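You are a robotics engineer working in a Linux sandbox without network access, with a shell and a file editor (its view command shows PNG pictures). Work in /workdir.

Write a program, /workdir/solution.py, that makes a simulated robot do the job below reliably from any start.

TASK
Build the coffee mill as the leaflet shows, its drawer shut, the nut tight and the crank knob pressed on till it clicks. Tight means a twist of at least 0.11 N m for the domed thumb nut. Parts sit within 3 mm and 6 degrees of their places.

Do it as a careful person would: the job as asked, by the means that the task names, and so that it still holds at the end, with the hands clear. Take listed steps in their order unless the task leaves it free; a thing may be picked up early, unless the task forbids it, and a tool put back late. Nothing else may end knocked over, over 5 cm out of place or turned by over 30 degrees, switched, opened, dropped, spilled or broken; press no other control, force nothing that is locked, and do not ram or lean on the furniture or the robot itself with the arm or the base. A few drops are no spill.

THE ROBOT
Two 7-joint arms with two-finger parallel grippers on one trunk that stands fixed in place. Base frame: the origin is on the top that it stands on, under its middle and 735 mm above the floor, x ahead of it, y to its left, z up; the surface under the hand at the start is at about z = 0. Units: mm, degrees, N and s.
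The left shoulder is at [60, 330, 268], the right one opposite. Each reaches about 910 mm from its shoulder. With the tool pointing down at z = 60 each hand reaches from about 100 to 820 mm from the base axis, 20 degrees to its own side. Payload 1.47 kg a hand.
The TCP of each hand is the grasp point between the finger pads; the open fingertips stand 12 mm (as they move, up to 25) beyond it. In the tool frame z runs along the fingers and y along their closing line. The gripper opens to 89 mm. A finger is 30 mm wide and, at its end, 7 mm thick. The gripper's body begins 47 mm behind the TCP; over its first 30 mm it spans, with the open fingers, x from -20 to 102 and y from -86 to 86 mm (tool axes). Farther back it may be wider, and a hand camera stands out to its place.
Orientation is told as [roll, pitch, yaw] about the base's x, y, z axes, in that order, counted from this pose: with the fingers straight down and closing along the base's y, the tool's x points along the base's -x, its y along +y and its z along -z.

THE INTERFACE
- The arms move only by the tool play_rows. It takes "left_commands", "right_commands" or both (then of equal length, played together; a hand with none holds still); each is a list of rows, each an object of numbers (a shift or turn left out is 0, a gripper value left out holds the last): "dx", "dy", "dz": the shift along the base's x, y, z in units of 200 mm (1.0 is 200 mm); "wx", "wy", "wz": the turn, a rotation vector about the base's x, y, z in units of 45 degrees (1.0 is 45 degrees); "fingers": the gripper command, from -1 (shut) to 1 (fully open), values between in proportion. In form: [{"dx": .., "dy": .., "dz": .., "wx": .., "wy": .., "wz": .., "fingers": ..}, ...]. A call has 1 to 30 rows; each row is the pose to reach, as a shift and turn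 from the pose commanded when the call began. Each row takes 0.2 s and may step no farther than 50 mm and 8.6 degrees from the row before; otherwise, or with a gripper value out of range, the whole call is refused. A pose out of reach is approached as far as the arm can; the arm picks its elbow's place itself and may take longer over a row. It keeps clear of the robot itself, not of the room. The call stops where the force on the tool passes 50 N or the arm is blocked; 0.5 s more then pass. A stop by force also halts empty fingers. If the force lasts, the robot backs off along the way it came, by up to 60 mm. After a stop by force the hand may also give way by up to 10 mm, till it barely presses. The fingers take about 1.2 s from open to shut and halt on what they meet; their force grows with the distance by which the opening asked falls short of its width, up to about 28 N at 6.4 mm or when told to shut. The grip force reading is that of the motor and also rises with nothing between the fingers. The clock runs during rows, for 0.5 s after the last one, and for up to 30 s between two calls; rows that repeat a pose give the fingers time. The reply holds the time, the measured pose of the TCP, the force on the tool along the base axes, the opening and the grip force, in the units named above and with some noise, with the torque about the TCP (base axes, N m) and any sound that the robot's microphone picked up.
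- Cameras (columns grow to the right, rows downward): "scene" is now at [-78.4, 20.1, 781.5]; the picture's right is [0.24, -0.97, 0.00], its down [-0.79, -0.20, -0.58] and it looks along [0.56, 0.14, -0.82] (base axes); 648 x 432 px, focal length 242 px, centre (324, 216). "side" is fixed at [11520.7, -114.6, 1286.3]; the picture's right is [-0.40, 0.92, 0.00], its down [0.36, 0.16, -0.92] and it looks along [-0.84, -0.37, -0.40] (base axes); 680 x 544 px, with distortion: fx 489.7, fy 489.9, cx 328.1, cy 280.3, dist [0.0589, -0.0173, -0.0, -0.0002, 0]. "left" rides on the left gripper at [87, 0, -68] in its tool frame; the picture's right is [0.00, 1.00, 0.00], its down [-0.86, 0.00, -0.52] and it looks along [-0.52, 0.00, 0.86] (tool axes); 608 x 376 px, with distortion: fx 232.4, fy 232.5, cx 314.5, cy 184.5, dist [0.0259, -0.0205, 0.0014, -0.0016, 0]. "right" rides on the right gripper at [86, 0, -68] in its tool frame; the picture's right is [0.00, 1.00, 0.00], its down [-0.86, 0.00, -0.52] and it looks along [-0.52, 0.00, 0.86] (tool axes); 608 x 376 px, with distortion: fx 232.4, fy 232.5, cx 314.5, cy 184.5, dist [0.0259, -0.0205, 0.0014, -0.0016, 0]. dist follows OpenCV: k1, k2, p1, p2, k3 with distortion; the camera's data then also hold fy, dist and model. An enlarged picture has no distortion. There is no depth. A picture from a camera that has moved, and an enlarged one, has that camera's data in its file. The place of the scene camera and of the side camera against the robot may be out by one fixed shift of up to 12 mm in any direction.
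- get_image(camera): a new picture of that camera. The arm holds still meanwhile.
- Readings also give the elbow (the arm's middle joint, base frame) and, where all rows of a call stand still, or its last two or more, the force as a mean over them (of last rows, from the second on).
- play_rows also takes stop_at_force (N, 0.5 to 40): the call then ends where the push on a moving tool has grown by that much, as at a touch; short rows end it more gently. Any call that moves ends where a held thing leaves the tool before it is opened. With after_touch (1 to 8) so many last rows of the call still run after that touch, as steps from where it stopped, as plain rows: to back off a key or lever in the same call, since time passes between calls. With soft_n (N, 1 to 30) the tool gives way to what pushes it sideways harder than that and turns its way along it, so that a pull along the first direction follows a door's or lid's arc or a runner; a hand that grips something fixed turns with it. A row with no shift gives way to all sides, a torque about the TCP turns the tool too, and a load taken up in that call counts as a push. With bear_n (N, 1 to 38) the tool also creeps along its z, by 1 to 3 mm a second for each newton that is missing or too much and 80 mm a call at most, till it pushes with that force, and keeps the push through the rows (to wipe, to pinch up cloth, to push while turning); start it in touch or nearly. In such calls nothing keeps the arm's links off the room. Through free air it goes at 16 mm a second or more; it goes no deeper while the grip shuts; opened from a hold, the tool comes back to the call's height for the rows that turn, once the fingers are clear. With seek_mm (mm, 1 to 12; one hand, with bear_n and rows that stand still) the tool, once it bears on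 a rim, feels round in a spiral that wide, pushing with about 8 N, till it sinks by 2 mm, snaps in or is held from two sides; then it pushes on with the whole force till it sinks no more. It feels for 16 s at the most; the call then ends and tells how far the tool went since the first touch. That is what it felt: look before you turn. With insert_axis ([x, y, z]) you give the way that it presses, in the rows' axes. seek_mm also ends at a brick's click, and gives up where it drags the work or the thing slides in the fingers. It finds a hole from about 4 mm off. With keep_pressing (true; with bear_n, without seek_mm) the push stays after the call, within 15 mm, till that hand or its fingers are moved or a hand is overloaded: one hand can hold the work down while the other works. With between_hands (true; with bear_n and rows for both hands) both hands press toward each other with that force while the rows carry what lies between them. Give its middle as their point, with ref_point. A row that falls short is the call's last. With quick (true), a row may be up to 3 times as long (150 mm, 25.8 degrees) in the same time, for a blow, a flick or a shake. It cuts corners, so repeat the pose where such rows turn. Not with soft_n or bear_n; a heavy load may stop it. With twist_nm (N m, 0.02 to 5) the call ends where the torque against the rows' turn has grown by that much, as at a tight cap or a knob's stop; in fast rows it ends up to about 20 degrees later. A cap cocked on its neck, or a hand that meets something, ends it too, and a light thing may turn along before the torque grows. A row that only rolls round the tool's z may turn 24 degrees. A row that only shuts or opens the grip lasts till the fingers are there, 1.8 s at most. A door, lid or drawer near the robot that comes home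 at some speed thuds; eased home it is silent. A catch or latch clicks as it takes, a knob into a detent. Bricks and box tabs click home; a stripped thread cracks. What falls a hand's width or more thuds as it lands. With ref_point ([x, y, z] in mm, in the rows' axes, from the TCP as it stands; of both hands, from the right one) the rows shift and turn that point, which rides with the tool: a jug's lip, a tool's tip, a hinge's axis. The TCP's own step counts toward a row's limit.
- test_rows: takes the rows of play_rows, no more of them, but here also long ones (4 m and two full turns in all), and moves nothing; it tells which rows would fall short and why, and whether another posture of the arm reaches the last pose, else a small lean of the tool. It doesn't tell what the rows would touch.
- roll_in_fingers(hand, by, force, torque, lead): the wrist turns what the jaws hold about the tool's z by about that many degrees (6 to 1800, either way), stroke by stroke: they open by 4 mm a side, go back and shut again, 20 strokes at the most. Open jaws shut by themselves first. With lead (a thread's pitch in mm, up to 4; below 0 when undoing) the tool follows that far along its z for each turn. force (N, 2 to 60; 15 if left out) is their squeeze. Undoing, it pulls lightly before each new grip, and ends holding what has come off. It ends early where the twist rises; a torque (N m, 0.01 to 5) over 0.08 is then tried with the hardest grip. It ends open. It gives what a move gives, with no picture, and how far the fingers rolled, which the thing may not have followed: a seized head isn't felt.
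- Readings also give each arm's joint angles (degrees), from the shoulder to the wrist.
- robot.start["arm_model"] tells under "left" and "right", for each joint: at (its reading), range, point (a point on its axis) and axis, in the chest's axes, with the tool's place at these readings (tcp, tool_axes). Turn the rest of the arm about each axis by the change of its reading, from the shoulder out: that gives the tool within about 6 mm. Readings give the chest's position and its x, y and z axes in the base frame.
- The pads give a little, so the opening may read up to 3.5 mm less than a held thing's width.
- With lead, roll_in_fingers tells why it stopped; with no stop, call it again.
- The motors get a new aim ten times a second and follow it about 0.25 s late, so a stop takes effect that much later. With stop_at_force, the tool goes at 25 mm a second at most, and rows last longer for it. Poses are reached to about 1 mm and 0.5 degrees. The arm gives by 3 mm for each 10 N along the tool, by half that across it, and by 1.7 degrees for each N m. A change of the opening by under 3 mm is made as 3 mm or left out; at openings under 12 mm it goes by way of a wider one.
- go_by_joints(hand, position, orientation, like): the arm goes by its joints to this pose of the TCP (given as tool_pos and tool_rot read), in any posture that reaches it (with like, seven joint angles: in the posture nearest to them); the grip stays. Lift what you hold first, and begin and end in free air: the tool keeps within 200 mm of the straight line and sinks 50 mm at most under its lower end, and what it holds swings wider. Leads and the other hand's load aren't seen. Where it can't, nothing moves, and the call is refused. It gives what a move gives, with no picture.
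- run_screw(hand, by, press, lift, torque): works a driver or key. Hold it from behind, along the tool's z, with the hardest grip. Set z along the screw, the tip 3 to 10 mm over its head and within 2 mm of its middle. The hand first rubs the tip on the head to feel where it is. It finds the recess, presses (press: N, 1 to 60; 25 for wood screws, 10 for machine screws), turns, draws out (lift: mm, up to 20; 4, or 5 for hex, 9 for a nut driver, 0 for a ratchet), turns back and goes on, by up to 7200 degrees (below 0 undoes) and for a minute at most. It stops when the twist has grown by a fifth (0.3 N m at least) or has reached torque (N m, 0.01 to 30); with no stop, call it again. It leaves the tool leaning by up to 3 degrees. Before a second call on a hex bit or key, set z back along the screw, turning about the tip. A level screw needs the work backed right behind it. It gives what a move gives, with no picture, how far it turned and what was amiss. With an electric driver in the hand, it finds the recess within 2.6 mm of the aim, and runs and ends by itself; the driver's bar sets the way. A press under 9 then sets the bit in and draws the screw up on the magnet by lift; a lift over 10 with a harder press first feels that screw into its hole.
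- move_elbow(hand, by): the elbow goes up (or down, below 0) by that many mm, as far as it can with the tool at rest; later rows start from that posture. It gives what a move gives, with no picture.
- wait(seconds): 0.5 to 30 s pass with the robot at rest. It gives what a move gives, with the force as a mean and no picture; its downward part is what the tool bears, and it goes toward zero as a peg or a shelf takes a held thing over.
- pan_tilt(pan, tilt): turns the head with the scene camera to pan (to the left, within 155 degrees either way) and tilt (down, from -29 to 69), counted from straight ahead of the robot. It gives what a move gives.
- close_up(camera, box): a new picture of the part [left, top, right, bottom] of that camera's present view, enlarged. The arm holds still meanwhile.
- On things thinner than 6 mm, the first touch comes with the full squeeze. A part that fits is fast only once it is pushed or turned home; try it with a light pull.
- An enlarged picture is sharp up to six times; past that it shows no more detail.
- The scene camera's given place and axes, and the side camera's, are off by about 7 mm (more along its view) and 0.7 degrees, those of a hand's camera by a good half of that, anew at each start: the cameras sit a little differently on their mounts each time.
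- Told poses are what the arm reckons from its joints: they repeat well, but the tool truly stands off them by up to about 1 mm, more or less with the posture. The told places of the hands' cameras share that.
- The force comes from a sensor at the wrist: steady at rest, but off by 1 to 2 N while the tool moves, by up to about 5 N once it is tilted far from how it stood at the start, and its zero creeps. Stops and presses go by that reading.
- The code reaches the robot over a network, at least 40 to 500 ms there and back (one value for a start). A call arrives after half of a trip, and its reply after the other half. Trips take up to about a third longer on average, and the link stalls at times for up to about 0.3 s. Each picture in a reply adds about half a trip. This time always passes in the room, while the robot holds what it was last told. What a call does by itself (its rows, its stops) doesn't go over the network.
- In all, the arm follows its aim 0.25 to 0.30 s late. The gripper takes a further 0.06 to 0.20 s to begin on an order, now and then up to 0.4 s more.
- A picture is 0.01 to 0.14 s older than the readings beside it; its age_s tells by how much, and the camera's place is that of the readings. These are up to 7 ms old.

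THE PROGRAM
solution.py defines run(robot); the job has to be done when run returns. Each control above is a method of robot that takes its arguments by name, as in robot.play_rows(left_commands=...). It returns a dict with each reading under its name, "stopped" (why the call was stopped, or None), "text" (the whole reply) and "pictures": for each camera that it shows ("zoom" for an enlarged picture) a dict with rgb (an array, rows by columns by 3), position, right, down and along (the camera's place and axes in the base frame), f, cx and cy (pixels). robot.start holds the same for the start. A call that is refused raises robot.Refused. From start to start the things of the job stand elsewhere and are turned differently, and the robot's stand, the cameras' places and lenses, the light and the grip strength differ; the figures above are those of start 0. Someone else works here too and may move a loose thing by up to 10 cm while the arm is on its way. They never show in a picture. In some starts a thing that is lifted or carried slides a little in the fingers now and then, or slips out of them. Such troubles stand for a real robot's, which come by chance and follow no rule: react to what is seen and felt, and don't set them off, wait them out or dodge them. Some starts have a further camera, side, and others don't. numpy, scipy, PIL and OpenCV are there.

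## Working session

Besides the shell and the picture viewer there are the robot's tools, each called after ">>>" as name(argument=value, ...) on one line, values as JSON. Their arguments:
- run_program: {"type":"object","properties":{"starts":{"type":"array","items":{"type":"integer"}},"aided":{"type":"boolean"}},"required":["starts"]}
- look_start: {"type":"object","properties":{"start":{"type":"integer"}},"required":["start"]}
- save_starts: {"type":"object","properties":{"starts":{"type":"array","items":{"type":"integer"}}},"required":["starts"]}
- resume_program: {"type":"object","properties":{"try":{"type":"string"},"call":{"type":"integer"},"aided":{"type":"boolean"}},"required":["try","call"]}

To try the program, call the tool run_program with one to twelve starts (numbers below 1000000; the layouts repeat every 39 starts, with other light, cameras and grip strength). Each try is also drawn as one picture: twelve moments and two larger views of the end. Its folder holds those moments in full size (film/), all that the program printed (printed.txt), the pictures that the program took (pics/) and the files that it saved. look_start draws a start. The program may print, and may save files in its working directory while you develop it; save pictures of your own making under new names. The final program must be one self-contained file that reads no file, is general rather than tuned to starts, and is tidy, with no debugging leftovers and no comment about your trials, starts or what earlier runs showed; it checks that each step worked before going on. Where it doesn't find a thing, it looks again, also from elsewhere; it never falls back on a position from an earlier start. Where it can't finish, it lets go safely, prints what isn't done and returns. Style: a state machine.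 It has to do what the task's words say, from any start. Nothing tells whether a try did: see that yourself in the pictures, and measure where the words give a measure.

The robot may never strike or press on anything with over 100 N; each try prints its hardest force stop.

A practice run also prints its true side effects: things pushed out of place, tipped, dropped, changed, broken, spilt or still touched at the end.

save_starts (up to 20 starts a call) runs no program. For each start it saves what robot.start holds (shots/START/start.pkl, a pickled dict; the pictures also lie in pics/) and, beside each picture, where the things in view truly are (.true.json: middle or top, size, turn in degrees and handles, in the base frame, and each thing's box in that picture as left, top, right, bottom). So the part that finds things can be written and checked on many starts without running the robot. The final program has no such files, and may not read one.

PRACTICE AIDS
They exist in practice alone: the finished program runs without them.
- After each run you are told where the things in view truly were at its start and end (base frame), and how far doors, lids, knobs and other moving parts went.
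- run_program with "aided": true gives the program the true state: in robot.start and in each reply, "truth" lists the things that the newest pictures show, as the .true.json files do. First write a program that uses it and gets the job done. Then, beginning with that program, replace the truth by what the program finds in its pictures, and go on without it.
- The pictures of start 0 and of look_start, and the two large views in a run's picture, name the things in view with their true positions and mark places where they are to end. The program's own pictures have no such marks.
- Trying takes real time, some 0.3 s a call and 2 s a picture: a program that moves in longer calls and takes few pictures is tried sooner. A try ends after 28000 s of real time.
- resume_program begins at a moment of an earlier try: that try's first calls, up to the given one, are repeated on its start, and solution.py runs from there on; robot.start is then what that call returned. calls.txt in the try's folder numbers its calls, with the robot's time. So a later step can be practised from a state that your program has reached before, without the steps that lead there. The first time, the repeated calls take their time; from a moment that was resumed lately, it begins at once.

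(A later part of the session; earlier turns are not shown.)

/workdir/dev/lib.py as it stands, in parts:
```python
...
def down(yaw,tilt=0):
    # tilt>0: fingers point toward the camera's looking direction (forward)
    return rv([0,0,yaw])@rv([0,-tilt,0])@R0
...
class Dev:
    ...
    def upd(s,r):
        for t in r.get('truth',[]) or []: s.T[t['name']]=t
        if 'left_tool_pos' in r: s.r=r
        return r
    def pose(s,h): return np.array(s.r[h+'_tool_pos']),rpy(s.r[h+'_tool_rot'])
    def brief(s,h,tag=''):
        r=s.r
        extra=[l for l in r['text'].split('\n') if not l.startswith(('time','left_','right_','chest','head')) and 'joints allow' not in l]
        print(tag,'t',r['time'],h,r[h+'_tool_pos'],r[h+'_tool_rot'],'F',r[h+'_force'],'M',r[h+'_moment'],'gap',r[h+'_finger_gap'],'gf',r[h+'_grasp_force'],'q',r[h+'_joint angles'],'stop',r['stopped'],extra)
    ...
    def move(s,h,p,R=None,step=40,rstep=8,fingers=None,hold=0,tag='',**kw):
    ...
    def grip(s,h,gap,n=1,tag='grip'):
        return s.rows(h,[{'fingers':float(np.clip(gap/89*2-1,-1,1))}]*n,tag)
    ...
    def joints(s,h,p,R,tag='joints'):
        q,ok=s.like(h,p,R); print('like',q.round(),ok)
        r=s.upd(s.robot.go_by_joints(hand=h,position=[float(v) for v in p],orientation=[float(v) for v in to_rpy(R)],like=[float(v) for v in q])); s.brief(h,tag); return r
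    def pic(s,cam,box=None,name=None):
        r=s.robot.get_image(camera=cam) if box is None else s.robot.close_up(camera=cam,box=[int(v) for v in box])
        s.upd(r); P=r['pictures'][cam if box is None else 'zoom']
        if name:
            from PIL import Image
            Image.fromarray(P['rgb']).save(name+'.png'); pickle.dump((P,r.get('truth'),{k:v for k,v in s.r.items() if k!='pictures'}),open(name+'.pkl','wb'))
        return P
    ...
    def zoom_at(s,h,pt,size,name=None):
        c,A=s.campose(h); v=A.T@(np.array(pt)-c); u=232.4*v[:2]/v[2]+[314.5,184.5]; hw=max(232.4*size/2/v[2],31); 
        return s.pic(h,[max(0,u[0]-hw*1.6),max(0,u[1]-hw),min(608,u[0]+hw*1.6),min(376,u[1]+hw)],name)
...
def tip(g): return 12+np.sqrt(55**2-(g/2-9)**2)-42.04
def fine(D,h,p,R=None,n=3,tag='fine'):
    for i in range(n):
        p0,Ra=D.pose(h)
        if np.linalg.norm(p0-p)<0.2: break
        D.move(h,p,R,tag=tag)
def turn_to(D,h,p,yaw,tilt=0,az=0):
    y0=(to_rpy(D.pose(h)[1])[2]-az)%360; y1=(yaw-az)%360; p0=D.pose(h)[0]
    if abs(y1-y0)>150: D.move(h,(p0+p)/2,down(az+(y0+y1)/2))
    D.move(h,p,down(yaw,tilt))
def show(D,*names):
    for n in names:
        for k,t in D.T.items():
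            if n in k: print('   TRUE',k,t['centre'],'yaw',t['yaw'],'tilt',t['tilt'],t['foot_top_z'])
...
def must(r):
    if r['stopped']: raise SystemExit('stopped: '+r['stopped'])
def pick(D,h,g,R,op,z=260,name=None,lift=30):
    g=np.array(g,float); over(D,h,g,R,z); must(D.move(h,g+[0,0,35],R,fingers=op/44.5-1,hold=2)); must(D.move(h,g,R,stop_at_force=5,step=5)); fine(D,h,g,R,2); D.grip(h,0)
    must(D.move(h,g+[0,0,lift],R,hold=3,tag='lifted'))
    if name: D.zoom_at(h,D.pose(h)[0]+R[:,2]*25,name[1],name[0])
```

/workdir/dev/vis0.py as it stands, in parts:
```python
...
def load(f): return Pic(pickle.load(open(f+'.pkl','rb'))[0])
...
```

View /tmp/a.png

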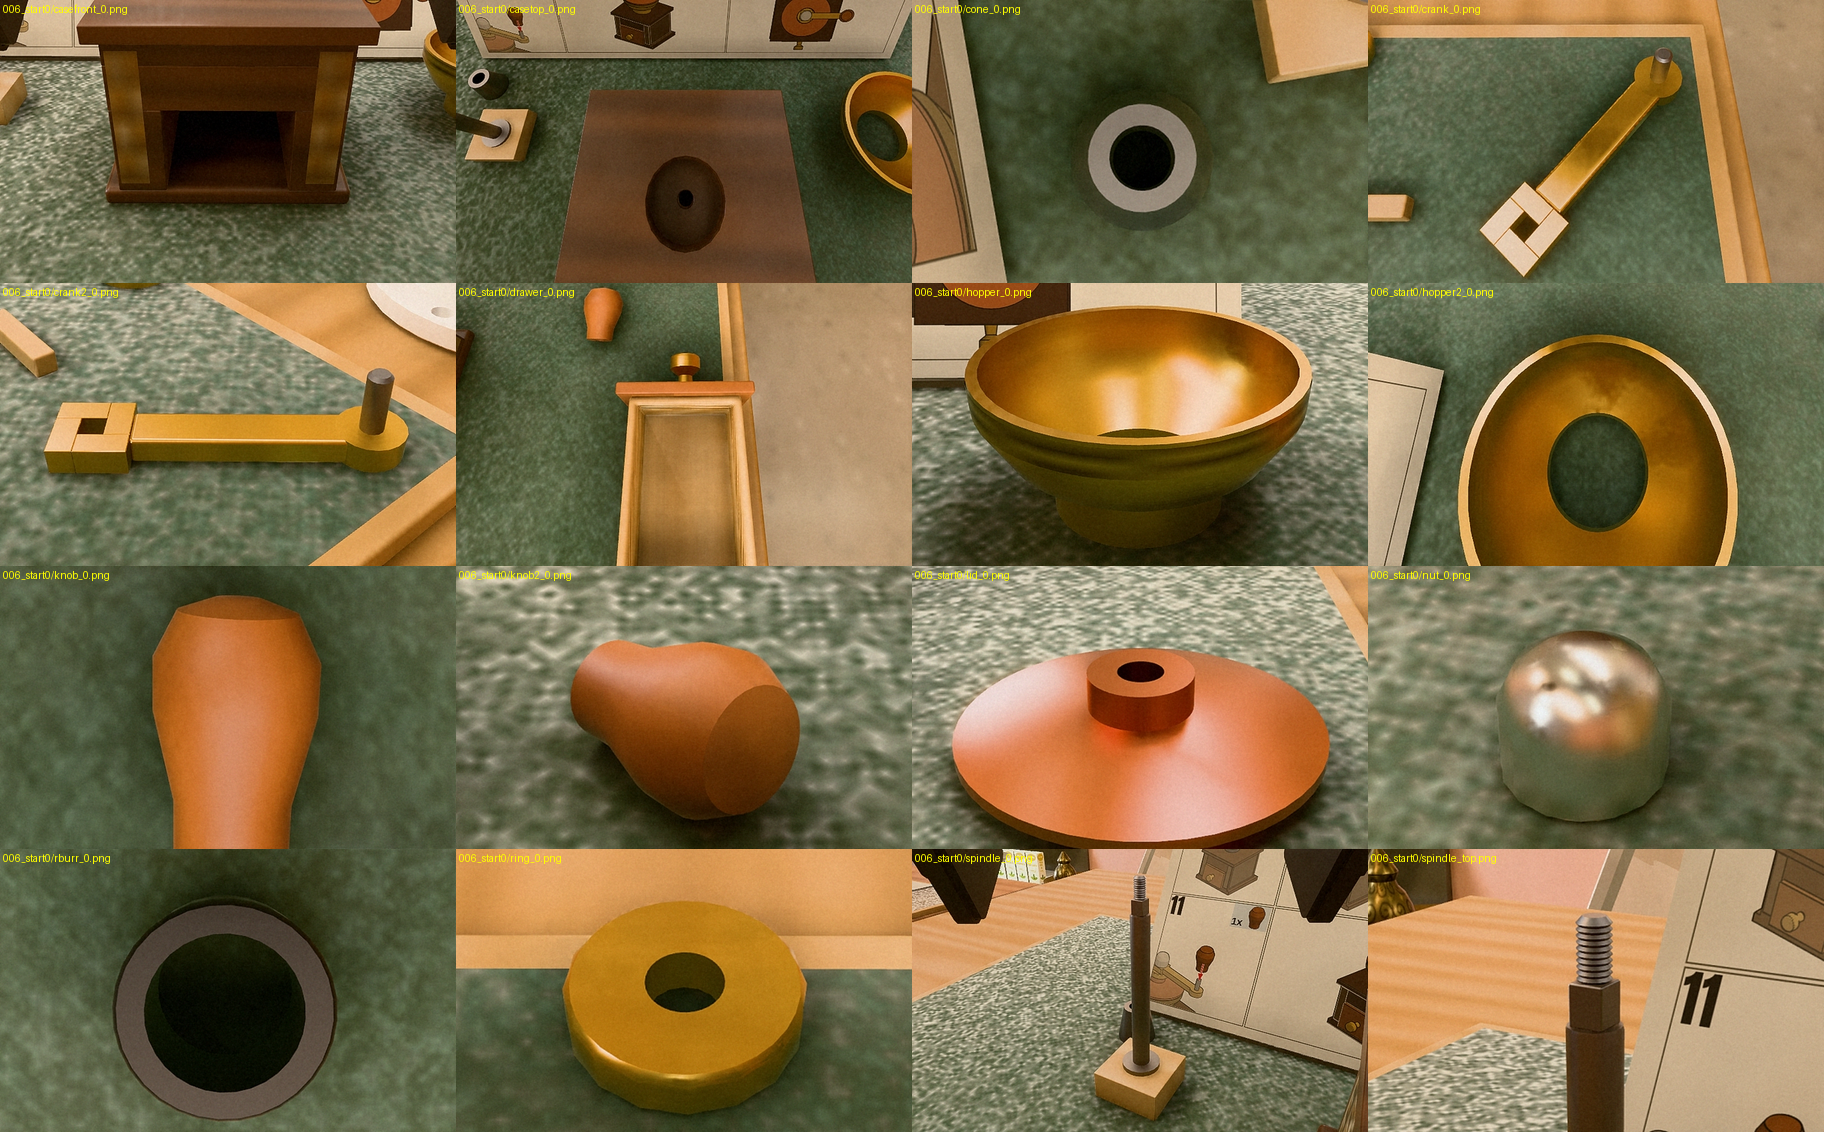

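View /workdir/runs/005_start0/all.png

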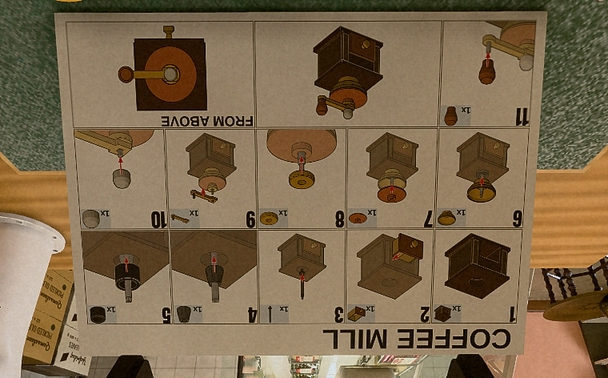

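```bash
cd /workdir; cat > solution.py <<'EOF'
import sys; sys.path.insert(0,'/workdir/dev')
from lib import *
def run(robot):
    D=Dev(robot); h='left'
    D.move('right',[400,-330,380])
    print('--- drawer')
    g=np.array([544.7+25,353.8,Z+26+tip(59)])
    D.joints(h,[g[0],g[1],300],down(180)); turn_to(D,h,np.array([g[0],g[1],200]),30)
    D.move(h,[g[0],g[1],150],down(0),fingers=0.8); D.zoom_at(h,[580,353,40],140,'before')
    must(D.move(h,g+[0,0,35],down(0))); must(D.move(h,g,down(0),stop_at_force=5,step=5)); fine(D,h,g,down(0),2); D.grip(h,0)
    D.pic(h,[120,0,488,230],name='gripped')
    must(D.move(h,g+[0,0,45],hold=3,tag='lifted'))
    D.pic(h,[120,0,488,230],name='lifted')
    face=152.1+52
    p=np.array([555.5,face+69+15,g[2]+11.3])
    D.move(h,[p[0],p[1]+40,g[2]+45],down(270)); D.move(h,p,down(270)); fine(D,h,p,down(270))
    D.pic(h,[120,0,488,230],name='front');D.pic(h,[224,0,384,100],name='front2')
    D.move(h,p+[0,-13,0],stop_at_force=3,step=4,tag='near');D.pic(h,[224,0,384,100],name='near')
    D.move(h,p+[0,-50,0],stop_at_force=2,step=2,tag='insert'); D.pic(h,[224,0,384,100],name='in')
    D.brief(h,str(D.robot.wait(seconds=1)['left_force']))
    show(D,'drawer','case')
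EOF
```

```text
(no output)
```

>>> run_program(starts=[0], aided=true)

```text
start 0: the program ran to its end; ended at 48 s after 26 calls; force stops 0; side effects: mill drawer is still touched; picture: runs/011_start0/film.png
truly, at the start (base frame, mm): grounds drawer middle [578.0, 355.0, 34.0], turned -90.0 degrees; mill spindle middle [715.0, 108.0, 73.0], turned 180.0 degrees; cone burr middle [745.0, 62.0, 22.0], turned -176.0 degrees; ring burr middle [863.0, 302.0, 24.0], turned -93.0 degrees; bean hopper middle [385.0, 108.0, 31.0], turned 180.0 degrees; copper hopper lid middle [244.0, 122.0, 21.0], turned -94.0 degrees; setting ring middle [183.0, 219.0, 13.0], turned 13.0 degrees; mill crank middle [228.0, 336.0, 22.0], turned 139.0 degrees; domed thumb nut middle [657.0, 290.0, 19.0], turned 46.0 degrees; wooden crank knob middle [484.0, 296.0, 21.0], turned -92.0 degrees; coffee mill leaflet middle [555.0, -63.0, 142.0], turned 180.0 degrees; inlaid mill case middle [555.0, 152.0, 58.0], turned 180.0 degrees; coffee mill board middle [555.0, 108.0, 14.0], turned 180.0 degrees
truly, at the end (base frame, mm): grounds drawer middle [562.0, 267.0, 45.0], turned -131.0 degrees; mill spindle middle [715.0, 108.0, 73.0], turned 180.0 degrees; cone burr middle [745.0, 62.0, 22.0], turned -176.0 degrees; ring burr middle [863.0, 302.0, 24.0], turned -93.0 degrees; bean hopper middle [385.0, 108.0, 31.0], turned 180.0 degrees; copper hopper lid middle [244.0, 122.0, 21.0], turned -94.0 degrees; setting ring middle [183.0, 219.0, 13.0], turned 13.0 degrees; mill crank middle [228.0, 336.0, 22.0], turned 139.0 degrees; domed thumb nut middle [657.0, 290.0, 19.0], turned 46.0 degrees; wooden crank knob middle [484.0, 296.0, 21.0], turned -92.0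 degrees; inlaid mill case middle [555.0, 152.0, 58.0], turned 180.0 degrees; coffee mill board middle [555.0, 108.0, 14.0], turned 180.0 degrees; coffee mill leaflet middle [555.0, -63.0, 142.0], turned 180.0 degrees
7, -89.2, 105.5, -175.4] stop None ['left hand out of reach, approached as far as the arm can: row 1 (row 1: joint 7 at its end (1 is at the shoulder); short by 8.0 mm and 6.0 degrees)']
fine t 33.6 left [562.5, 340.4, 99.8] [0.0, 0.0, -41.2] F [0.1, -0.2, -0.8] M [0.03, 0.01, 0.0] gap 58.9 gf 27.9 q [-66.7, 93.9, 103.7, 112.8, -88.3, 104.1, -175.3] stop None ['left hand out of reach, approached as far as the arm can: row 1 (row 1: joint 7 at its end (1 is at the shoulder); short by 8.0 mm and 7.0 degrees)']
fine t 34.8 left [562.6, 340.3, 99.6] [0.0, -0.1, -41.2] F [0.1, 0.1, -0.9] M [0.0, 0.02, 0.0] gap 58.9 gf 27.6 q [-66.7, 93.9, 103.7, 112.8, -88.3, 104.1, -175.3] stop None ['left hand out of reach, approached as far as the arm can: row 1 (row 1: joint 7 at its end (1 is at the shoulder); short by 9.0 mm and 7.0 degrees)']
fine t 35.9 left [562.6, 340.3, 99.6] [0.0, -0.1, -41.2] F [0.1, 0.0, -0.7] M [0.01, 0.02, 0.0] gap 58.9 gf 27.0 q [-66.7, 93.9, 103.7, 112.8, -88.3, 104.1, -175.3] stop None ['left hand out of reach, approached as far as the arm can: row 1 (row 1: joint 7 at its end (1 is at the shoulder); short by 9.0 mm and 7.0 degrees)']
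near t 42.2 left [555.9, 274.9, 67.3] [0.0, 0.0, -41.2] F [0.1, 0.0, -0.6] M [0.01, 0.01, 0.0] gap 58.9 gf 26.9 q [-60.9, 94.8, 99.4, 114.8, -90.5, 100.5, -167.7] stop None []
insert t 44.6 left [555.5, 273.0, 66.6] [0.0, -0.1, -41.1] F [0.3, 0.5, -0.7] M [0.03, 0.01, 0.03] gap 58.9 gf 27.4 q [-60.7, 94.7, 99.3, 114.9, -90.5, 100.3, -167.4] stop stopped in row 3 (left hand): the force on the tool changed by as much as was asked; the commanded pose now lies on the row's line, as far along as the tool got ["stopped in row 3 (left hand): the force on the tool changed by as much as was asked; the commanded pose now lies on the row's line, as far along as the tool got"]
[0.2, 0.4, -0.6] t 44.6 left [555.5, 273.0, 66.6] [0.0, -0.1, -41.1] F [0.3, 0.5, -0.7] M [0.03, 0.01, 0.03] gap 58.9 gf 27.4 q [-60.7, 94.7, 99.3, 114.9, -90.5, 100.3, -167.4] stop stopped in row 3 (left hand): the force on the tool changed by as much as was asked; the commanded pose now lies on the row's line, as far along as the tool got ["stopped in row 3 (left hand): the force on the tool changed by as much as was asked; the commanded pose now lies on the row's line, as far along as the tool got"]
   TRUE grounds drawer [562.0, 267.0, 45.0] yaw -131.0 tilt 0 [20.0, 71.0]
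   TRUE inlaid mill case [555.0, 152.0, 58.0] yaw 180.0 tilt 0 [9.0, 107.0]
```

```bash
cd /workdir; for r in 008 010 011; do echo == $r; grep -v '^fine' runs/${r}_start0/printed.txt | sed -e 's/ F \[.*gf [-0-9.]*//' -e "s/stop .*//" | cut -c1-170 | head -42; done; python - <<'EOF'
import pickle,numpy as np
d=pickle.load(open('/workdir/shots/0/start.pkl','rb'))
print(d.keys())
for h in ('left','right'):
    for k,v in d['arm_model'][h].items(): print(h,k,v)
EOF
```

```text
== 008
 t 3.2 right [400.4, -328.8, 380.1] [0.0, 0.0, 0.0] q [13.9, -26.1, -10.0, 116.5, -4.4, 89.3, -175.1] 
 t 4.7 left [450.5, 330.4, 330.2] [0.0, 0.1, 0.0] q [48.4, -23.4, -39.4, 117.2, -14.7, 81.7, -166.4] 
like [  4.  -6.   0. 120.  -0.  66.  94.] True
joints t 10.9 left [500.2, 300.3, 249.9] [-0.1, 0.0, -90.2] q [7.3, -6.1, -3.4, 120.1, -0.4, 66.1, 94.0] 
--- small steps
dx 0.2 t 12.1 left [500.4, 300.2, 250.3] [0.0, 0.0, -90.3] q [7.4, -6.2, -3.4, 120.0, -0.4, 66.1, 93.9] 
dx 0.2 t 13.2 left [500.4, 300.2, 250.3] [0.0, 0.0, -90.3] q [7.4, -6.1, -3.4, 120.0, -0.4, 66.1, 93.9] 
dx 0.2 t 14.4 left [500.4, 300.2, 250.3] [0.0, 0.0, -90.3] q [7.4, -6.1, -3.4, 120.0, -0.4, 66.1, 93.9] 
dx 0.5 t 15.6 left [501.4, 300.7, 250.3] [0.0, 0.0, -90.3] q [7.3, -5.9, -3.4, 119.8, -0.3, 66.2, 93.8] 
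dx 0.5 t 16.7 left [501.3, 300.6, 250.3] [0.0, 0.0, -90.3] q [7.3, -6.0, -3.4, 119.8, -0.3, 66.1, 93.8] 
dx -0.2 t 17.8 left [501.3, 300.6, 250.3] [0.0, 0.0, -90.3] q [7.3, -6.0, -3.4, 119.8, -0.3, 66.1, 93.8] 
dx -0.2 t 19.0 left [501.3, 300.6, 250.3] [0.0, 0.0, -90.2] q [7.3, -6.0, -3.4, 119.8, -0.3, 66.1, 93.8] 
dx -0.2 t 20.2 left [501.3, 300.6, 250.3] [0.0, 0.0, -90.3] q [7.3, -6.0, -3.4, 119.8, -0.3, 66.1, 93.8] 
dx -0.5 t 21.3 left [500.0, 300.2, 250.1] [0.0, 0.0, -90.3] q [7.4, -6.2, -3.4, 120.1, -0.4, 66.1, 93.9] 
dx -0.5 t 22.4 left [500.1, 300.3, 250.1] [0.0, 0.0, -90.3] q [7.4, -6.1, -3.4, 120.0, -0.4, 66.1, 93.9] 
dx 1 t 23.6 left [501.5, 300.6, 250.2] [0.0, 0.0, -90.3] q [7.3, -5.9, -3.4, 119.8, -0.3, 66.1, 93.8] 
dx -1 t 24.8 left [500.3, 300.1, 250.2] [0.0, 0.0, -90.3] q [7.4, -6.2, -3.4, 120.1, -0.4, 66.1, 93.9] 
dy 0.3 t 26.0 left [500.4, 300.2, 250.2] [0.0, 0.0, -90.3] q [7.3, -6.1, -3.4, 120.0, -0.3, 66.1, 93.9] 
dy 0.3 t 27.1 left [500.4, 300.2, 250.2] [0.0, 0.0, -90.3] q [7.3, -6.1, -3.4, 120.0, -0.3, 66.1, 93.9] 
dy 0.3 t 28.2 left [500.0, 301.1, 250.1] [0.0, 0.0, -90.2] q [7.3, -6.2, -3.4, 120.1, -0.4, 66.1, 93.8] 
dy -0.3 t 29.3 left [500.0, 301.0, 250.1] [0.0, 0.0, -90.3] q [7.3, -6.2, -3.4, 120.1, -0.4, 66.1, 93.8] 
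dy -0.3 t 30.4 left [500.4, 300.1, 250.0] [0.0, 0.0, -90.3] q [7.4, -6.1, -3.3, 120.1, -0.4, 66.1, 93.9] 
dy -0.3 t 31.5 left [500.3, 300.2, 250.0] [0.0, 0.0, -90.3] q [7.3, -6.1, -3.4, 120.1, -0.3, 66.1, 93.9] 
--- drawer
 t 34.8 left [564.2, 353.7, 153.9] [-0.1, 0.0, -179.8] q [1.8, 11.3, -4.7, 115.8, 1.0, 53.0, -3.2] 
 t 36.3 left [565.1, 353.5, 53.0] [-0.1, -0.2, -179.7] q [-1.6, 21.8, -1.1, 119.9, 0.5, 38.6, -2.7] 
grip t 41.9 left [564.8, 353.7, 53.2] [-0.1, -0.1, -179.7] q [-1.6, 21.7, -1.1, 120.0, 0.5, 38.5, -2.7] 
 t 43.9 left [564.0, 353.7, 114.2] [-0.1, -0.2, -179.7] q [-1.5, 14.8, -1.2, 118.1, 0.2, 47.2, -2.6] 
 t 47.8 left [556.0, 292.7, 114.5] [0.1, 0.0, -90.1] q [13.1, 13.6, -9.1, 120.0, 2.9, 46.5, 92.1] 
 t 49.2 left [555.8, 294.1, 65.0] [0.1, 0.0, -90.2] q [12.5, 19.0, -8.6, 122.0, 4.4, 39.1, 90.8] 
insert t 57.5 left [555.0, 231.7, 64.4] [0.0, 0.5, -90.1] q [18.2, 20.3, -7.0, 120.0, 3.1, 39.9, 99.2] 
grip t 60.0 left [555.0, 231.6, 64.3] [0.0, 0.5, -90.1] q [18.2, 20.3, -7.0, 120.0, 3.1, 39.9, 99.1] 
 t 61.3 left [555.0, 231.2, 114.4] [-0.2, 0.3, -90.1] q [18.5, 15.0, -7.5, 117.9, 2.3, 47.5, 99.6] 
 t 63.4 left [555.5, 311.8, 114.4] [-0.1, 0.2, -90.2] q [12.4, 13.6, -10.6, 120.1, 3.1, 46.7, 89.7] 
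 t 65.0 left [555.2, 312.1, 77.9] [-0.5, 0.1, -90.1] q [12.0, 17.6, -10.2, 121.4, 4.5, 41.8, 88.8] 
push t 66.7 left [555.9, 308.5, 78.4] [0.0, 0.1, -90.0] q [12.4, 17.5, -10.1, 121.6, 4.4, 41.2, 89.4] 
 t 68.8 left [558.9, 302.1, 78.0] [0.1, 0.5, -89.1] q [13.3, 18.0, -10.2, 121.0, 4.0, 41.3, 91.4] 
 t 70.7 left [555.3, 275.2, 220.8] [0.6, 0.4, -89.0] q [16.0, 5.5, -9.9, 111.8, 0.6, 62.2, 96.9] 
{'name': 'grounds drawer', 'centre': [554.0, 245.0, 34.0], 'size': [72.0, 120.0, 50.0], 'yaw': 0.0, 'tilt': 0, 'foot_top_z': [9.0, 59.0]} {'name': 'inlaid mill case', 'ce
--- spindle
 t 74.4 left [716.7, 107.3, 200.5] [0.4, 0.4, -89.3] q [20.8, 54.6, -5.0, 39.8, 3.6, 85.5, 108.3] 
 t 76.6 left [715.4, 105.5, 119.4] [0.3, 0.4, -89.3] q [21.7, 53.6, -5.2, 54.9, 3.9, 71.5, 108.1] 
== 010
 t 3.2 right [400.4, -329.3, 380.5] [0.0, 0.0, 0.0] q [13.8, -26.1, -10.0, 116.4, -4.4, 89.4, -175.2] 
--- drawer
like [-3.  5.  0. 99. -0. 76. -3.] True
joints t 7.4 left [565.0, 354.4, 299.8] [0.2, 0.0, 180.0] q [5.5, 5.2, -8.8, 99.0, 1.0, 75.9, -3.5] 
 t 10.0 left [564.4, 353.0, 90.5] [-0.4, 0.1, 179.9] q [5.0, 17.3, -7.8, 119.4, 2.8, 43.4, -4.5] 
 t 12.4 left [564.5, 354.1, 55.8] [0.1, 0.1, 180.0] q [4.2, 21.3, -7.1, 120.3, 4.3, 38.5, -5.8] 
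grip t 16.8 left [565.0, 353.3, 55.5] [0.0, 0.2, 180.0] q [4.3, 21.4, -7.1, 120.3, 4.2, 38.4, -5.7] 
lifted t 18.8 left [564.7, 353.8, 101.0] [0.0, 0.2, 180.0] q [4.6, 16.2, -7.6, 118.9, 3.0, 44.9, -4.9] 
 t 22.1 left [554.7, 333.4, 100.5] [-0.2, -0.2, 90.0] q [-5.1, 14.5, 4.9, 121.4, -2.0, 44.0, -88.9] 
 t 23.4 left [556.0, 292.2, 66.9] [-0.1, -0.1, 90.1] q [-1.6, 18.8, 6.1, 121.9, -3.3, 39.4, -83.1] 
insert t 29.1 left [556.1, 278.0, 67.1] [0.5, 0.0, 90.1] q [-0.6, 19.3, 6.8, 120.9, -3.3, 40.5, -81.6] 
stopped: stopped in row 7 (left hand): the force on the tool changed by as much as was asked; the commanded pose now lies on the row's line, as far along as the tool got
== 011
 t 3.2 right [400.4, -329.3, 380.5] [0.0, 0.0, 0.0] q [13.8, -26.1, -10.0, 116.4, -4.4, 89.4, -175.2] 
--- drawer
like [-3.  6.  0. 98. -0. 76. -3.] True
joints t 7.4 left [569.7, 354.6, 299.7] [0.1, -0.1, -179.8] q [-1.3, 6.2, -1.6, 97.7, 0.3, 76.3, -2.8] 
 t 10.4 left [569.8, 353.7, 250.4] [0.0, 0.0, 104.9] q [-4.4, 6.9, 1.8, 104.9, -0.2, 68.1, -77.7] 
 t 13.3 left [569.7, 353.2, 199.6] [0.2, 0.2, 29.9] q [-8.5, 9.4, 6.2, 110.3, -1.3, 60.6, -151.8] 
 t 15.1 left [570.1, 353.7, 151.0] [-0.1, -0.1, -0.1] q [-37.0, 15.3, 36.6, 114.5, -11.1, 53.5, -174.9] 
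 t 17.2 left [570.0, 354.2, 89.4] [-0.4, -0.1, 0.0] q [-34.8, 21.6, 33.7, 117.7, -16.2, 45.2, -171.4] 
 t 19.5 left [569.0, 353.6, 55.8] [0.1, 0.1, 0.1] q [-32.7, 25.6, 31.3, 118.4, -20.0, 41.2, -168.5] 
grip t 24.0 left [569.1, 353.7, 55.2] [0.2, 0.0, 0.1] q [-32.7, 25.6, 31.2, 118.5, -20.2, 41.1, -168.3] 
lifted t 26.7 left [569.4, 353.9, 100.9] [0.2, 0.0, 0.1] q [-34.9, 20.3, 34.1, 117.2, -15.7, 46.9, -171.5] 
 t 30.6 left [564.0, 341.5, 100.4] [0.0, 0.2, -40.4] q [-67.9, 86.2, 99.2, 112.4, -82.9, 97.2, -175.2] 
 t 32.5 left [562.7, 341.0, 100.0] [0.0, 0.0, -41.2] q [-66.3, 95.2, 104.6, 112.7, -89.2, 105.5, -175.4] 
near t 42.2 left [555.9, 274.9, 67.3] [0.0, 0.0, -41.2] q [-60.9, 94.8, 99.4, 114.8, -90.5, 100.5, -167.7] 
insert t 44.6 left [555.5, 273.0, 66.6] [0.0, -0.1, -41.1] q [-60.7, 94.7, 99.3, 114.9, -90.5, 100.3, -167.4] 
[0.2, 0.4, -0.6] t 44.6 left [555.5, 273.0, 66.6] [0.0, -0.1, -41.1] q [-60.7, 94.7, 99.3, 114.9, -90.5, 100.3, -167.4] 
   TRUE grounds drawer [562.0, 267.0, 45.0] yaw -131.0 tilt 0 [20.0, 71.0]
   TRUE inlaid mill case [555.0, 152.0, 58.0] yaw 180.0 tilt 0 [9.0, 107.0]
dict_keys(['stopped', 'text', 'time', 'left_tool_pos', 'left_tool_rot', 'left_force', 'left_moment', 'left_finger_gap', 'left_grasp_force', 'left_joint angles', 'left_elbow', 'right_tool_pos', 'right_tool_rot', 'right_force', 'right_moment', 'right_finger_gap', 'right_grasp_force', 'right_joint angles', 'right_elbow', 'chest position', 'chest axes', 'head pan, tilt', 'pictures', 'arm_model'])
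left at [43.12, -40.2, -30.81, 133.19, -19.45, 83.12, -158.99]
left range [[-175.0, 175.0], [-116.0, 118.0], [-175.0, 175.0], [-3.0, 181.0], [-175.0, 175.0], [-95.0, 178.0], [-175.0, 175.0]]
left point [[60.0, 330.0, 0.0], [60.0, 330.0, 0.0], [-78.0, 459.3, 223.8], [-34.5, 455.3, 252.9], [300.3, 354.3, 284.9], [300.3, 354.3, 284.9], [371.3, 327.0, 187.9]]
left axis [[0.0, 0.0, -1.0], [0.6835, 0.73, 0.0], [0.4711, -0.4411, -0.7638], [0.3014, 0.8943, -0.3306], [-0.9268, 0.3563, 0.1187], [0.3588, 0.9334, 0.0], [-0.0011, 0.0004, 1.0]]
left slides [False, False, False, False, False, False, False]
left tcp [371.5, 326.9, 38.1]
left tool_axes [[-1.0, 0.0003, -0.0011], [0.0003, 1.0, -0.0004], [0.0011, -0.0004, -1.0]]
right at [24.49, 5.6, 13.03, 85.32, -1.28, 89.24, -142.55]
right range [[-175.0, 175.0], [-116.0, 118.0], [-175.0, 175.0], [-3.0, 181.0], [-175.0, 175.0], [-95.0, 178.0], [-175.0, 175.0]]
right point [[60.0, -330.0, 0.0], [60.0, -330.0, 0.0], [86.0, -318.2, 291.6], [127.4, -286.3, 286.7], [401.1, -78.7, 359.5], [401.1, -78.7, 359.5], [461.4, -32.5, 262.5]]
right axis [[0.0, 0.0, 1.0], [-0.4145, 0.9101, 0.0], [0.0887, 0.0404, 0.9952], [-0.608, 0.7937, 0.022], [0.7936, 0.6083, -0.0134], [-0.6083, 0.7937, -0.0003], [0.0001, -0.0003, -1.0]]
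right slides [False, False, False, False, False, False, False]
right tcp [461.4, -32.5, 112.7]
right tool_axes [[-1.0, -0.0003, -0.0001], [-0.0003, 1.0, -0.0003], [0.0001, -0.0003, -1.0]]
```

```bash
cd /workdir; cat > solution.py <<'EOF'
import sys; sys.path.insert(0,'/workdir/dev')
from lib import *
def run(robot):
    D=Dev(robot); h='left'
    D.move('right',[400,-330,380])
    print('--- drawer')
    g=np.array([544.7+25,353.8,Z+26+tip(59)])
    pick(D,h,g,down(180),80,300,lift=0.1)
    D.pic(h,[60,40,548,376],name='gripped')
    must(D.move(h,g+[0,0,45],hold=3,tag='lifted'))
    D.pic(h,[60,40,548,376],name='lifted')
    face=152.1+52
    p=np.array([555.5,face+69+25,g[2]+11.3])
    D.move(h,[p[0],p[1]+40,g[2]+45],down(90)); D.move(h,p,down(90)); fine(D,h,p,down(90))
    D.pic(h,[60,40,548,376],name='front')
    D.move(h,p+[0,-22,0],down(90),step=4,tag='near');D.pic(h,[60,40,548,376],name='near')
    for k in range(8):
        D.move(h,p+[0,-22-1.5*k,0],down(90),step=4,hold=3,tag='in%d'%k)
        if abs(D.r['left_force'][1])>3: break
    D.pic(h,[60,40,548,376],name='in')
    show(D,'drawer','case')
EOF
```

```text
(no output)
```

>>> run_program(starts=[0], aided=true)

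```text
start 0: the program ran to its end; ended at 48 s after 28 calls; force stops 0; side effects: mill drawer is still touched; picture: runs/012_start0/film.png
truly, at the start (base frame, mm): grounds drawer middle [578.0, 355.0, 34.0], turned -90.0 degrees; mill spindle middle [715.0, 108.0, 73.0], turned 180.0 degrees; cone burr middle [745.0, 62.0, 22.0], turned -176.0 degrees; ring burr middle [863.0, 302.0, 24.0], turned -93.0 degrees; bean hopper middle [385.0, 108.0, 31.0], turned 180.0 degrees; copper hopper lid middle [244.0, 122.0, 21.0], turned -94.0 degrees; setting ring middle [183.0, 219.0, 13.0], turned 13.0 degrees; mill crank middle [228.0, 336.0, 22.0], turned 139.0 degrees; domed thumb nut middle [657.0, 290.0, 19.0], turned 46.0 degrees; wooden crank knob middle [484.0, 296.0, 21.0], turned -92.0 degrees; coffee mill leaflet middle [555.0, -63.0, 142.0], turned 180.0 degrees; inlaid mill case middle [555.0, 152.0, 58.0], turned 180.0 degrees; coffee mill board middle [555.0, 108.0, 14.0], turned 180.0 degrees
truly, at the end (base frame, mm): grounds drawer middle [555.0, 257.0, 45.0], turned -180.0 degrees; mill spindle middle [715.0, 108.0, 73.0], turned 180.0 degrees; cone burr middle [745.0, 62.0, 22.0], turned -176.0 degrees; ring burr middle [863.0, 302.0, 24.0], turned -93.0 degrees; bean hopper middle [385.0, 108.0, 31.0], turned 180.0 degrees; copper hopper lid middle [244.0, 122.0, 21.0], turned -94.0 degrees; setting ring middle [183.0, 219.0, 13.0], turned 13.0 degrees; mill crank middle [228.0, 336.0, 22.0], turned 139.0 degrees; domed thumb nut middle [657.0, 290.0, 19.0], turned 46.0 degrees; wooden crank knob middle [484.0, 296.0, 21.0], turned -92.0 degrees; inlaid mill case middle [555.0, 152.0, 58.0], turned 180.0 degrees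; coffee mill board middle [555.0, 108.0, 14.0], turned 180.0 degrees; coffee mill leaflet middle [555.0, -63.0, 142.0], turned 180.0 degrees
[0.4, -0.3, -0.5] M [0.04, 0.06, -0.01] gap 58.9 gf 27.7 q [-11.8, 14.8, 11.3, 121.2, -4.2, 44.1, -87.8] stop None []
 t 26.9 left [555.5, 298.6, 67.5] [-0.1, 0.0, 90.1] F [0.1, 0.1, -0.6] M [-0.01, 0.02, 0.01] gap 58.9 gf 28.0 q [-8.2, 18.9, 12.1, 122.0, -6.1, 39.6, -81.9] stop None []
fine t 28.0 left [555.5, 297.5, 66.6] [0.0, 0.0, 90.0] F [0.3, 0.1, -0.5] M [-0.02, 0.05, 0.0] gap 58.9 gf 27.5 q [-8.1, 19.0, 12.1, 122.0, -6.1, 39.6, -81.8] stop None []
fine t 29.1 left [554.9, 298.7, 66.1] [0.0, 0.0, 90.1] F [0.1, 0.2, -0.7] M [-0.02, 0.01, -0.01] gap 58.9 gf 27.2 q [-8.2, 19.0, 12.1, 122.1, -6.1, 39.4, -82.0] stop None []
fine t 30.3 left [556.8, 297.5, 67.2] [0.4, 0.1, 89.5] F [0.2, -0.1, -0.7] M [0.02, 0.0, 0.0] gap 58.9 gf 27.6 q [-8.3, 19.4, 12.3, 121.2, -6.0, 40.4, -82.5] stop None []
near t 33.0 left [554.6, 276.6, 67.6] [-0.3, -0.1, 90.2] F [0.0, 0.0, -0.8] M [0.0, 0.0, 0.01] gap 58.9 gf 28.1 q [-6.2, 19.0, 12.7, 121.9, -6.6, 39.5, -78.9] stop None []
in0 t 35.5 left [556.0, 276.0, 66.6] [0.2, 0.1, 90.2] F [0.0, 0.1, -0.8] M [-0.01, 0.0, 0.01] gap 58.9 gf 27.5 q [-6.2, 19.6, 12.8, 121.1, -6.5, 40.1, -79.0] stop None []
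in1 t 37.2 left [555.1, 274.7, 67.2] [-0.3, -0.1, 89.7] F [0.1, 0.2, -0.7] M [-0.03, 0.01, 0.0] gap 58.9 gf 27.7 q [-6.1, 19.1, 12.8, 121.8, -6.7, 39.5, -79.1] stop None []
in2 t 38.9 left [555.4, 273.6, 67.1] [0.2, 0.1, 90.2] F [0.0, 0.1, -0.8] M [-0.01, 0.0, 0.0] gap 58.9 gf 27.1 q [-6.0, 19.5, 12.8, 121.2, -6.5, 40.2, -78.7] stop None []
in3 t 40.7 left [556.2, 273.3, 67.1] [0.2, -0.1, 90.0] F [-0.2, 2.9, -0.1] M [0.04, 0.0, 0.06] gap 58.9 gf 27.3 q [-5.9, 19.6, 12.8, 121.0, -6.7, 40.3, -78.7] stop None []
in4 t 42.4 left [555.1, 267.8, 66.8] [-0.4, 0.2, 90.1] F [0.2, 0.1, -0.7] M [0.0, 0.03, 0.0] gap 58.9 gf 27.7 q [-5.7, 19.3, 13.1, 121.8, -6.5, 39.2, -78.2] stop None []
in5 t 44.1 left [555.5, 268.8, 66.4] [0.2, -0.2, 89.6] F [0.3, -0.2, -0.8] M [0.04, 0.01, 0.01] gap 58.9 gf 27.7 q [-5.5, 19.6, 13.0, 121.0, -6.9, 40.2, -78.4] stop None []
in6 t 45.8 left [555.8, 267.0, 67.2] [0.0, 0.2, 90.1] F [-0.1, 0.4, -1.8] M [0.07, -0.03, -0.02] gap 58.9 gf 27.8 q [-5.6, 19.6, 13.1, 121.1, -6.5, 40.0, -78.2] stop None []
in7 t 47.5 left [555.1, 265.5, 67.0] [0.0, 0.2, 90.1] F [0.1, 0.0, -0.7] M [0.0, 0.01, 0.0] gap 58.9 gf 27.8 q [-5.5, 19.5, 13.1, 121.3, -6.5, 39.9, -78.0] stop None []
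   TRUE grounds drawer [555.0, 257.0, 45.0] yaw -180.0 tilt 1 [20.0, 71.0]
   TRUE inlaid mill case [555.0, 152.0, 58.0] yaw 180.0 tilt 0 [9.0, 107.0]
```

```bash
cd /workdir; cat > solution.py <<'EOF'
import sys; sys.path.insert(0,'/workdir/dev')
from lib import *
def run(robot):
    D=Dev(robot); h='left'
    D.move('right',[400,-330,380])
    P=np.array([555.,152,240]); R=down(180)
    D.joints(h,P,R)
    goal=[P.copy(),R]
    def go(ps,tag,hold=0):
        rows=[]
        for p in list(ps)+[ps[-1]]*hold:
            rows.append(dict(zip(['dx','dy','dz'],[float(v) for v in (p-goal[0])/200])))
        r=D.upd(robot.play_rows(left_commands=rows)); goal[0]=np.array(ps[-1])
        p,Rm=D.pose(h)
        print(tag,'t',r['time'],'err',(p-goal[0]).round(1),Rot.from_matrix(Rm@R.T).as_rotvec(degrees=True).round(1),r['left_joint angles'])
    rng=np.random.default_rng(0)
    go([P],'stay',2)
    for k in range(8):
        d=rng.normal(size=3); d*=20/np.linalg.norm(d)
        go([P+d,P+d,P+d/2,P],'back from %s'%d.round())
    for k in range(3):
        go([P],'stay',5)
    for k in range(8):
        d=rng.normal(size=3); d*=20/np.linalg.norm(d)
        e=np.array([1,1,1.])
        go([P+d,P+d,P+d/2,P,P+3*e,P-2.2*e,P+1.5*e,P-1*e,P+.6*e,P-.3*e,P],'dither from %s'%d.round())
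    for k in range(14):
        go([P+[0,0.25*k,0]],'y step')
    for k in range(14):
        go([P+[0.25*k,0,0]],'x step')
    for k in range(14):
        go([P+[0,0,-3*k]],'z step')
EOF
```

```text
(no output)
```

>>> run_program(starts=[0], aided=true)

```text
start 0: the program ran to its end; ended at 103 s after 64 calls; force stops 0; side effects: none; picture: runs/013_start0/film.png
truly, at the start (base frame, mm): grounds drawer middle [578.0, 355.0, 34.0], turned -90.0 degrees; mill spindle middle [715.0, 108.0, 73.0], turned 180.0 degrees; cone burr middle [745.0, 62.0, 22.0], turned -176.0 degrees; ring burr middle [863.0, 302.0, 24.0], turned -93.0 degrees; bean hopper middle [385.0, 108.0, 31.0], turned 180.0 degrees; copper hopper lid middle [244.0, 122.0, 21.0], turned -94.0 degrees; setting ring middle [183.0, 219.0, 13.0], turned 13.0 degrees; mill crank middle [228.0, 336.0, 22.0], turned 139.0 degrees; domed thumb nut middle [657.0, 290.0, 19.0], turned 46.0 degrees; wooden crank knob middle [484.0, 296.0, 21.0], turned -92.0 degrees; coffee mill leaflet middle [555.0, -63.0, 142.0], turned 180.0 degrees; inlaid mill case middle [555.0, 152.0, 58.0], turned 180.0 degrees; coffee mill board middle [555.0, 108.0, 14.0], turned 180.0 degrees
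truly, at the end (base frame, mm): grounds drawer middle [578.0, 355.0, 34.0], turned -90.0 degrees; mill spindle middle [715.0, 108.0, 73.0], turned 180.0 degrees; cone burr middle [745.0, 62.0, 22.0], turned -176.0 degrees; ring burr middle [863.0, 302.0, 24.0], turned -93.0 degrees; bean hopper middle [385.0, 108.0, 31.0], turned 180.0 degrees; copper hopper lid middle [244.0, 122.0, 21.0], turned -94.0 degrees; setting ring middle [183.0, 219.0, 13.0], turned 13.0 degrees; mill crank middle [228.0, 336.0, 22.0], turned 139.0 degrees; domed thumb nut middle [657.0, 290.0, 19.0], turned 46.0 degrees; wooden crank knob middle [484.0, 296.0, 21.0], turned -92.0 degrees; inlaid mill case middle [555.0, 152.0, 58.0], turned 180.0 degrees; coffee mill board middle [555.0, 108.0, 14.0], turned 180.0 degrees; coffee mill leaflet middle [555.0, -63.0, 142.0], turned 180.0 degrees
, 10.3, -0.1, 102.4, 0.0, 67.3, 19.8]
x step t 74.0 err [-0.3 -0.7  0. ] [-0.  -0.1 -0.1] [19.9, 10.3, -0.1, 102.4, 0.0, 67.3, 19.8]
x step t 75.1 err [-0.5 -0.7  0. ] [-0.  -0.1 -0.1] [19.9, 10.3, -0.1, 102.4, 0.0, 67.3, 19.8]
x step t 76.2 err [ 0.  -0.1 -0.3] [-0.  -0.1 -0.1] [19.9, 10.5, -0.1, 102.1, 0.0, 67.3, 19.7]
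x step t 77.4 err [-0.4 -0.2 -0.2] [-0.  -0.1 -0.1] [19.9, 10.4, -0.1, 102.2, 0.0, 67.3, 19.7]
x step t 78.5 err [-0.6 -0.2 -0.2] [-0.  -0.1 -0.1] [19.9, 10.4, -0.1, 102.2, 0.0, 67.3, 19.7]
x step t 79.7 err [-0.9 -0.2 -0.2] [-0.  -0.1 -0.1] [19.9, 10.4, -0.1, 102.2, 0.0, 67.3, 19.7]
x step t 80.8 err [-1.1 -0.2 -0.2] [-0.  -0.1 -0.1] [19.9, 10.4, -0.1, 102.2, 0.0, 67.3, 19.7]
x step t 82.0 err [-0.1 -0.2 -0.4] [-0.  -0.1 -0.1] [19.8, 10.6, -0.1, 101.9, 0.0, 67.4, 19.6]
x step t 83.1 err [-0.4 -0.3 -0.3] [-0.  -0.1 -0.1] [19.8, 10.6, -0.1, 102.0, 0.0, 67.4, 19.6]
x step t 84.2 err [-0.6 -0.3 -0.3] [-0.  -0.1 -0.1] [19.8, 10.6, -0.1, 102.0, 0.0, 67.4, 19.6]
x step t 85.4 err [-0.9 -0.3 -0.3] [-0.  -0.1 -0.1] [19.8, 10.6, -0.1, 102.0, 0.0, 67.4, 19.6]
x step t 86.5 err [-1.1 -0.3 -0.3] [-0.  -0.1 -0.1] [19.8, 10.6, -0.1, 102.0, 0.0, 67.4, 19.6]
z step t 87.7 err [-0.5 -0.8 -0.2] [-0.  -0.1 -0.1] [19.9, 10.2, -0.1, 102.5, 0.0, 67.2, 19.8]
z step t 88.8 err [-0.4 -0.5  0.6] [-0.  -0.1 -0.1] [19.9, 10.3, -0.1, 102.7, 0.0, 66.9, 19.8]
z step t 90.1 err [-0.5 -0.4 -0.4] [-0.  -0.1 -0.1] [19.9, 10.4, -0.1, 103.2, 0.0, 66.3, 19.8]
z step t 91.3 err [-0.5 -0.4 -0.2] [ 0.   0.  -0.1] [19.9, 10.6, 0.0, 103.5, 0.0, 65.9, 19.8]
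z step t 92.5 err [-0.2 -0.5 -0.2] [ 0.   0.  -0.1] [19.9, 10.7, 0.0, 103.8, 0.0, 65.4, 19.8]
z step t 93.6 err [-0.2 -0.6 -0.3] [-0.  -0.1 -0.1] [19.9, 10.8, 0.0, 104.2, 0.0, 64.9, 19.8]
z step t 94.7 err [-1.  -1.1  0. ] [-0.  -0.1 -0.1] [19.9, 10.8, 0.0, 104.7, 0.0, 64.4, 19.9]
z step t 96.0 err [-0.8 -1.  -0.2] [ 0.   0.  -0.1] [19.9, 11.0, 0.0, 105.0, 0.0, 64.0, 19.9]
z step t 97.1 err [-0.9 -1.2  0.3] [-0.  -0.1 -0.1] [19.9, 11.1, 0.0, 105.2, 0.0, 63.6, 19.9]
z step t 98.3 err [-0.8 -1.1  0. ] [-0.  -0.1 -0.1] [19.9, 11.3, 0.0, 105.6, 0.0, 63.1, 19.9]
z step t 99.5 err [-0.8 -0.1  0.1] [-0.  -0.1 -0.1] [19.8, 11.3, 0.0, 105.9, 0.0, 62.6, 19.8]
z step t 100.6 err [-0.9 -0.3  0.1] [-0.  -0.1 -0.1] [19.8, 11.5, 0.0, 106.2, 0.0, 62.2, 19.8]
z step t 101.7 err [-0.7 -0.1  0. ] [-0.  -0.1 -0.1] [19.8, 11.7, 0.0, 106.6, 0.0, 61.7, 19.8]
z step t 102.9 err [-0.5 -0.4  0.2] [-0.  -0.1 -0.1] [19.8, 11.9, 0.0, 106.8, 0.0, 61.3, 19.8]
```

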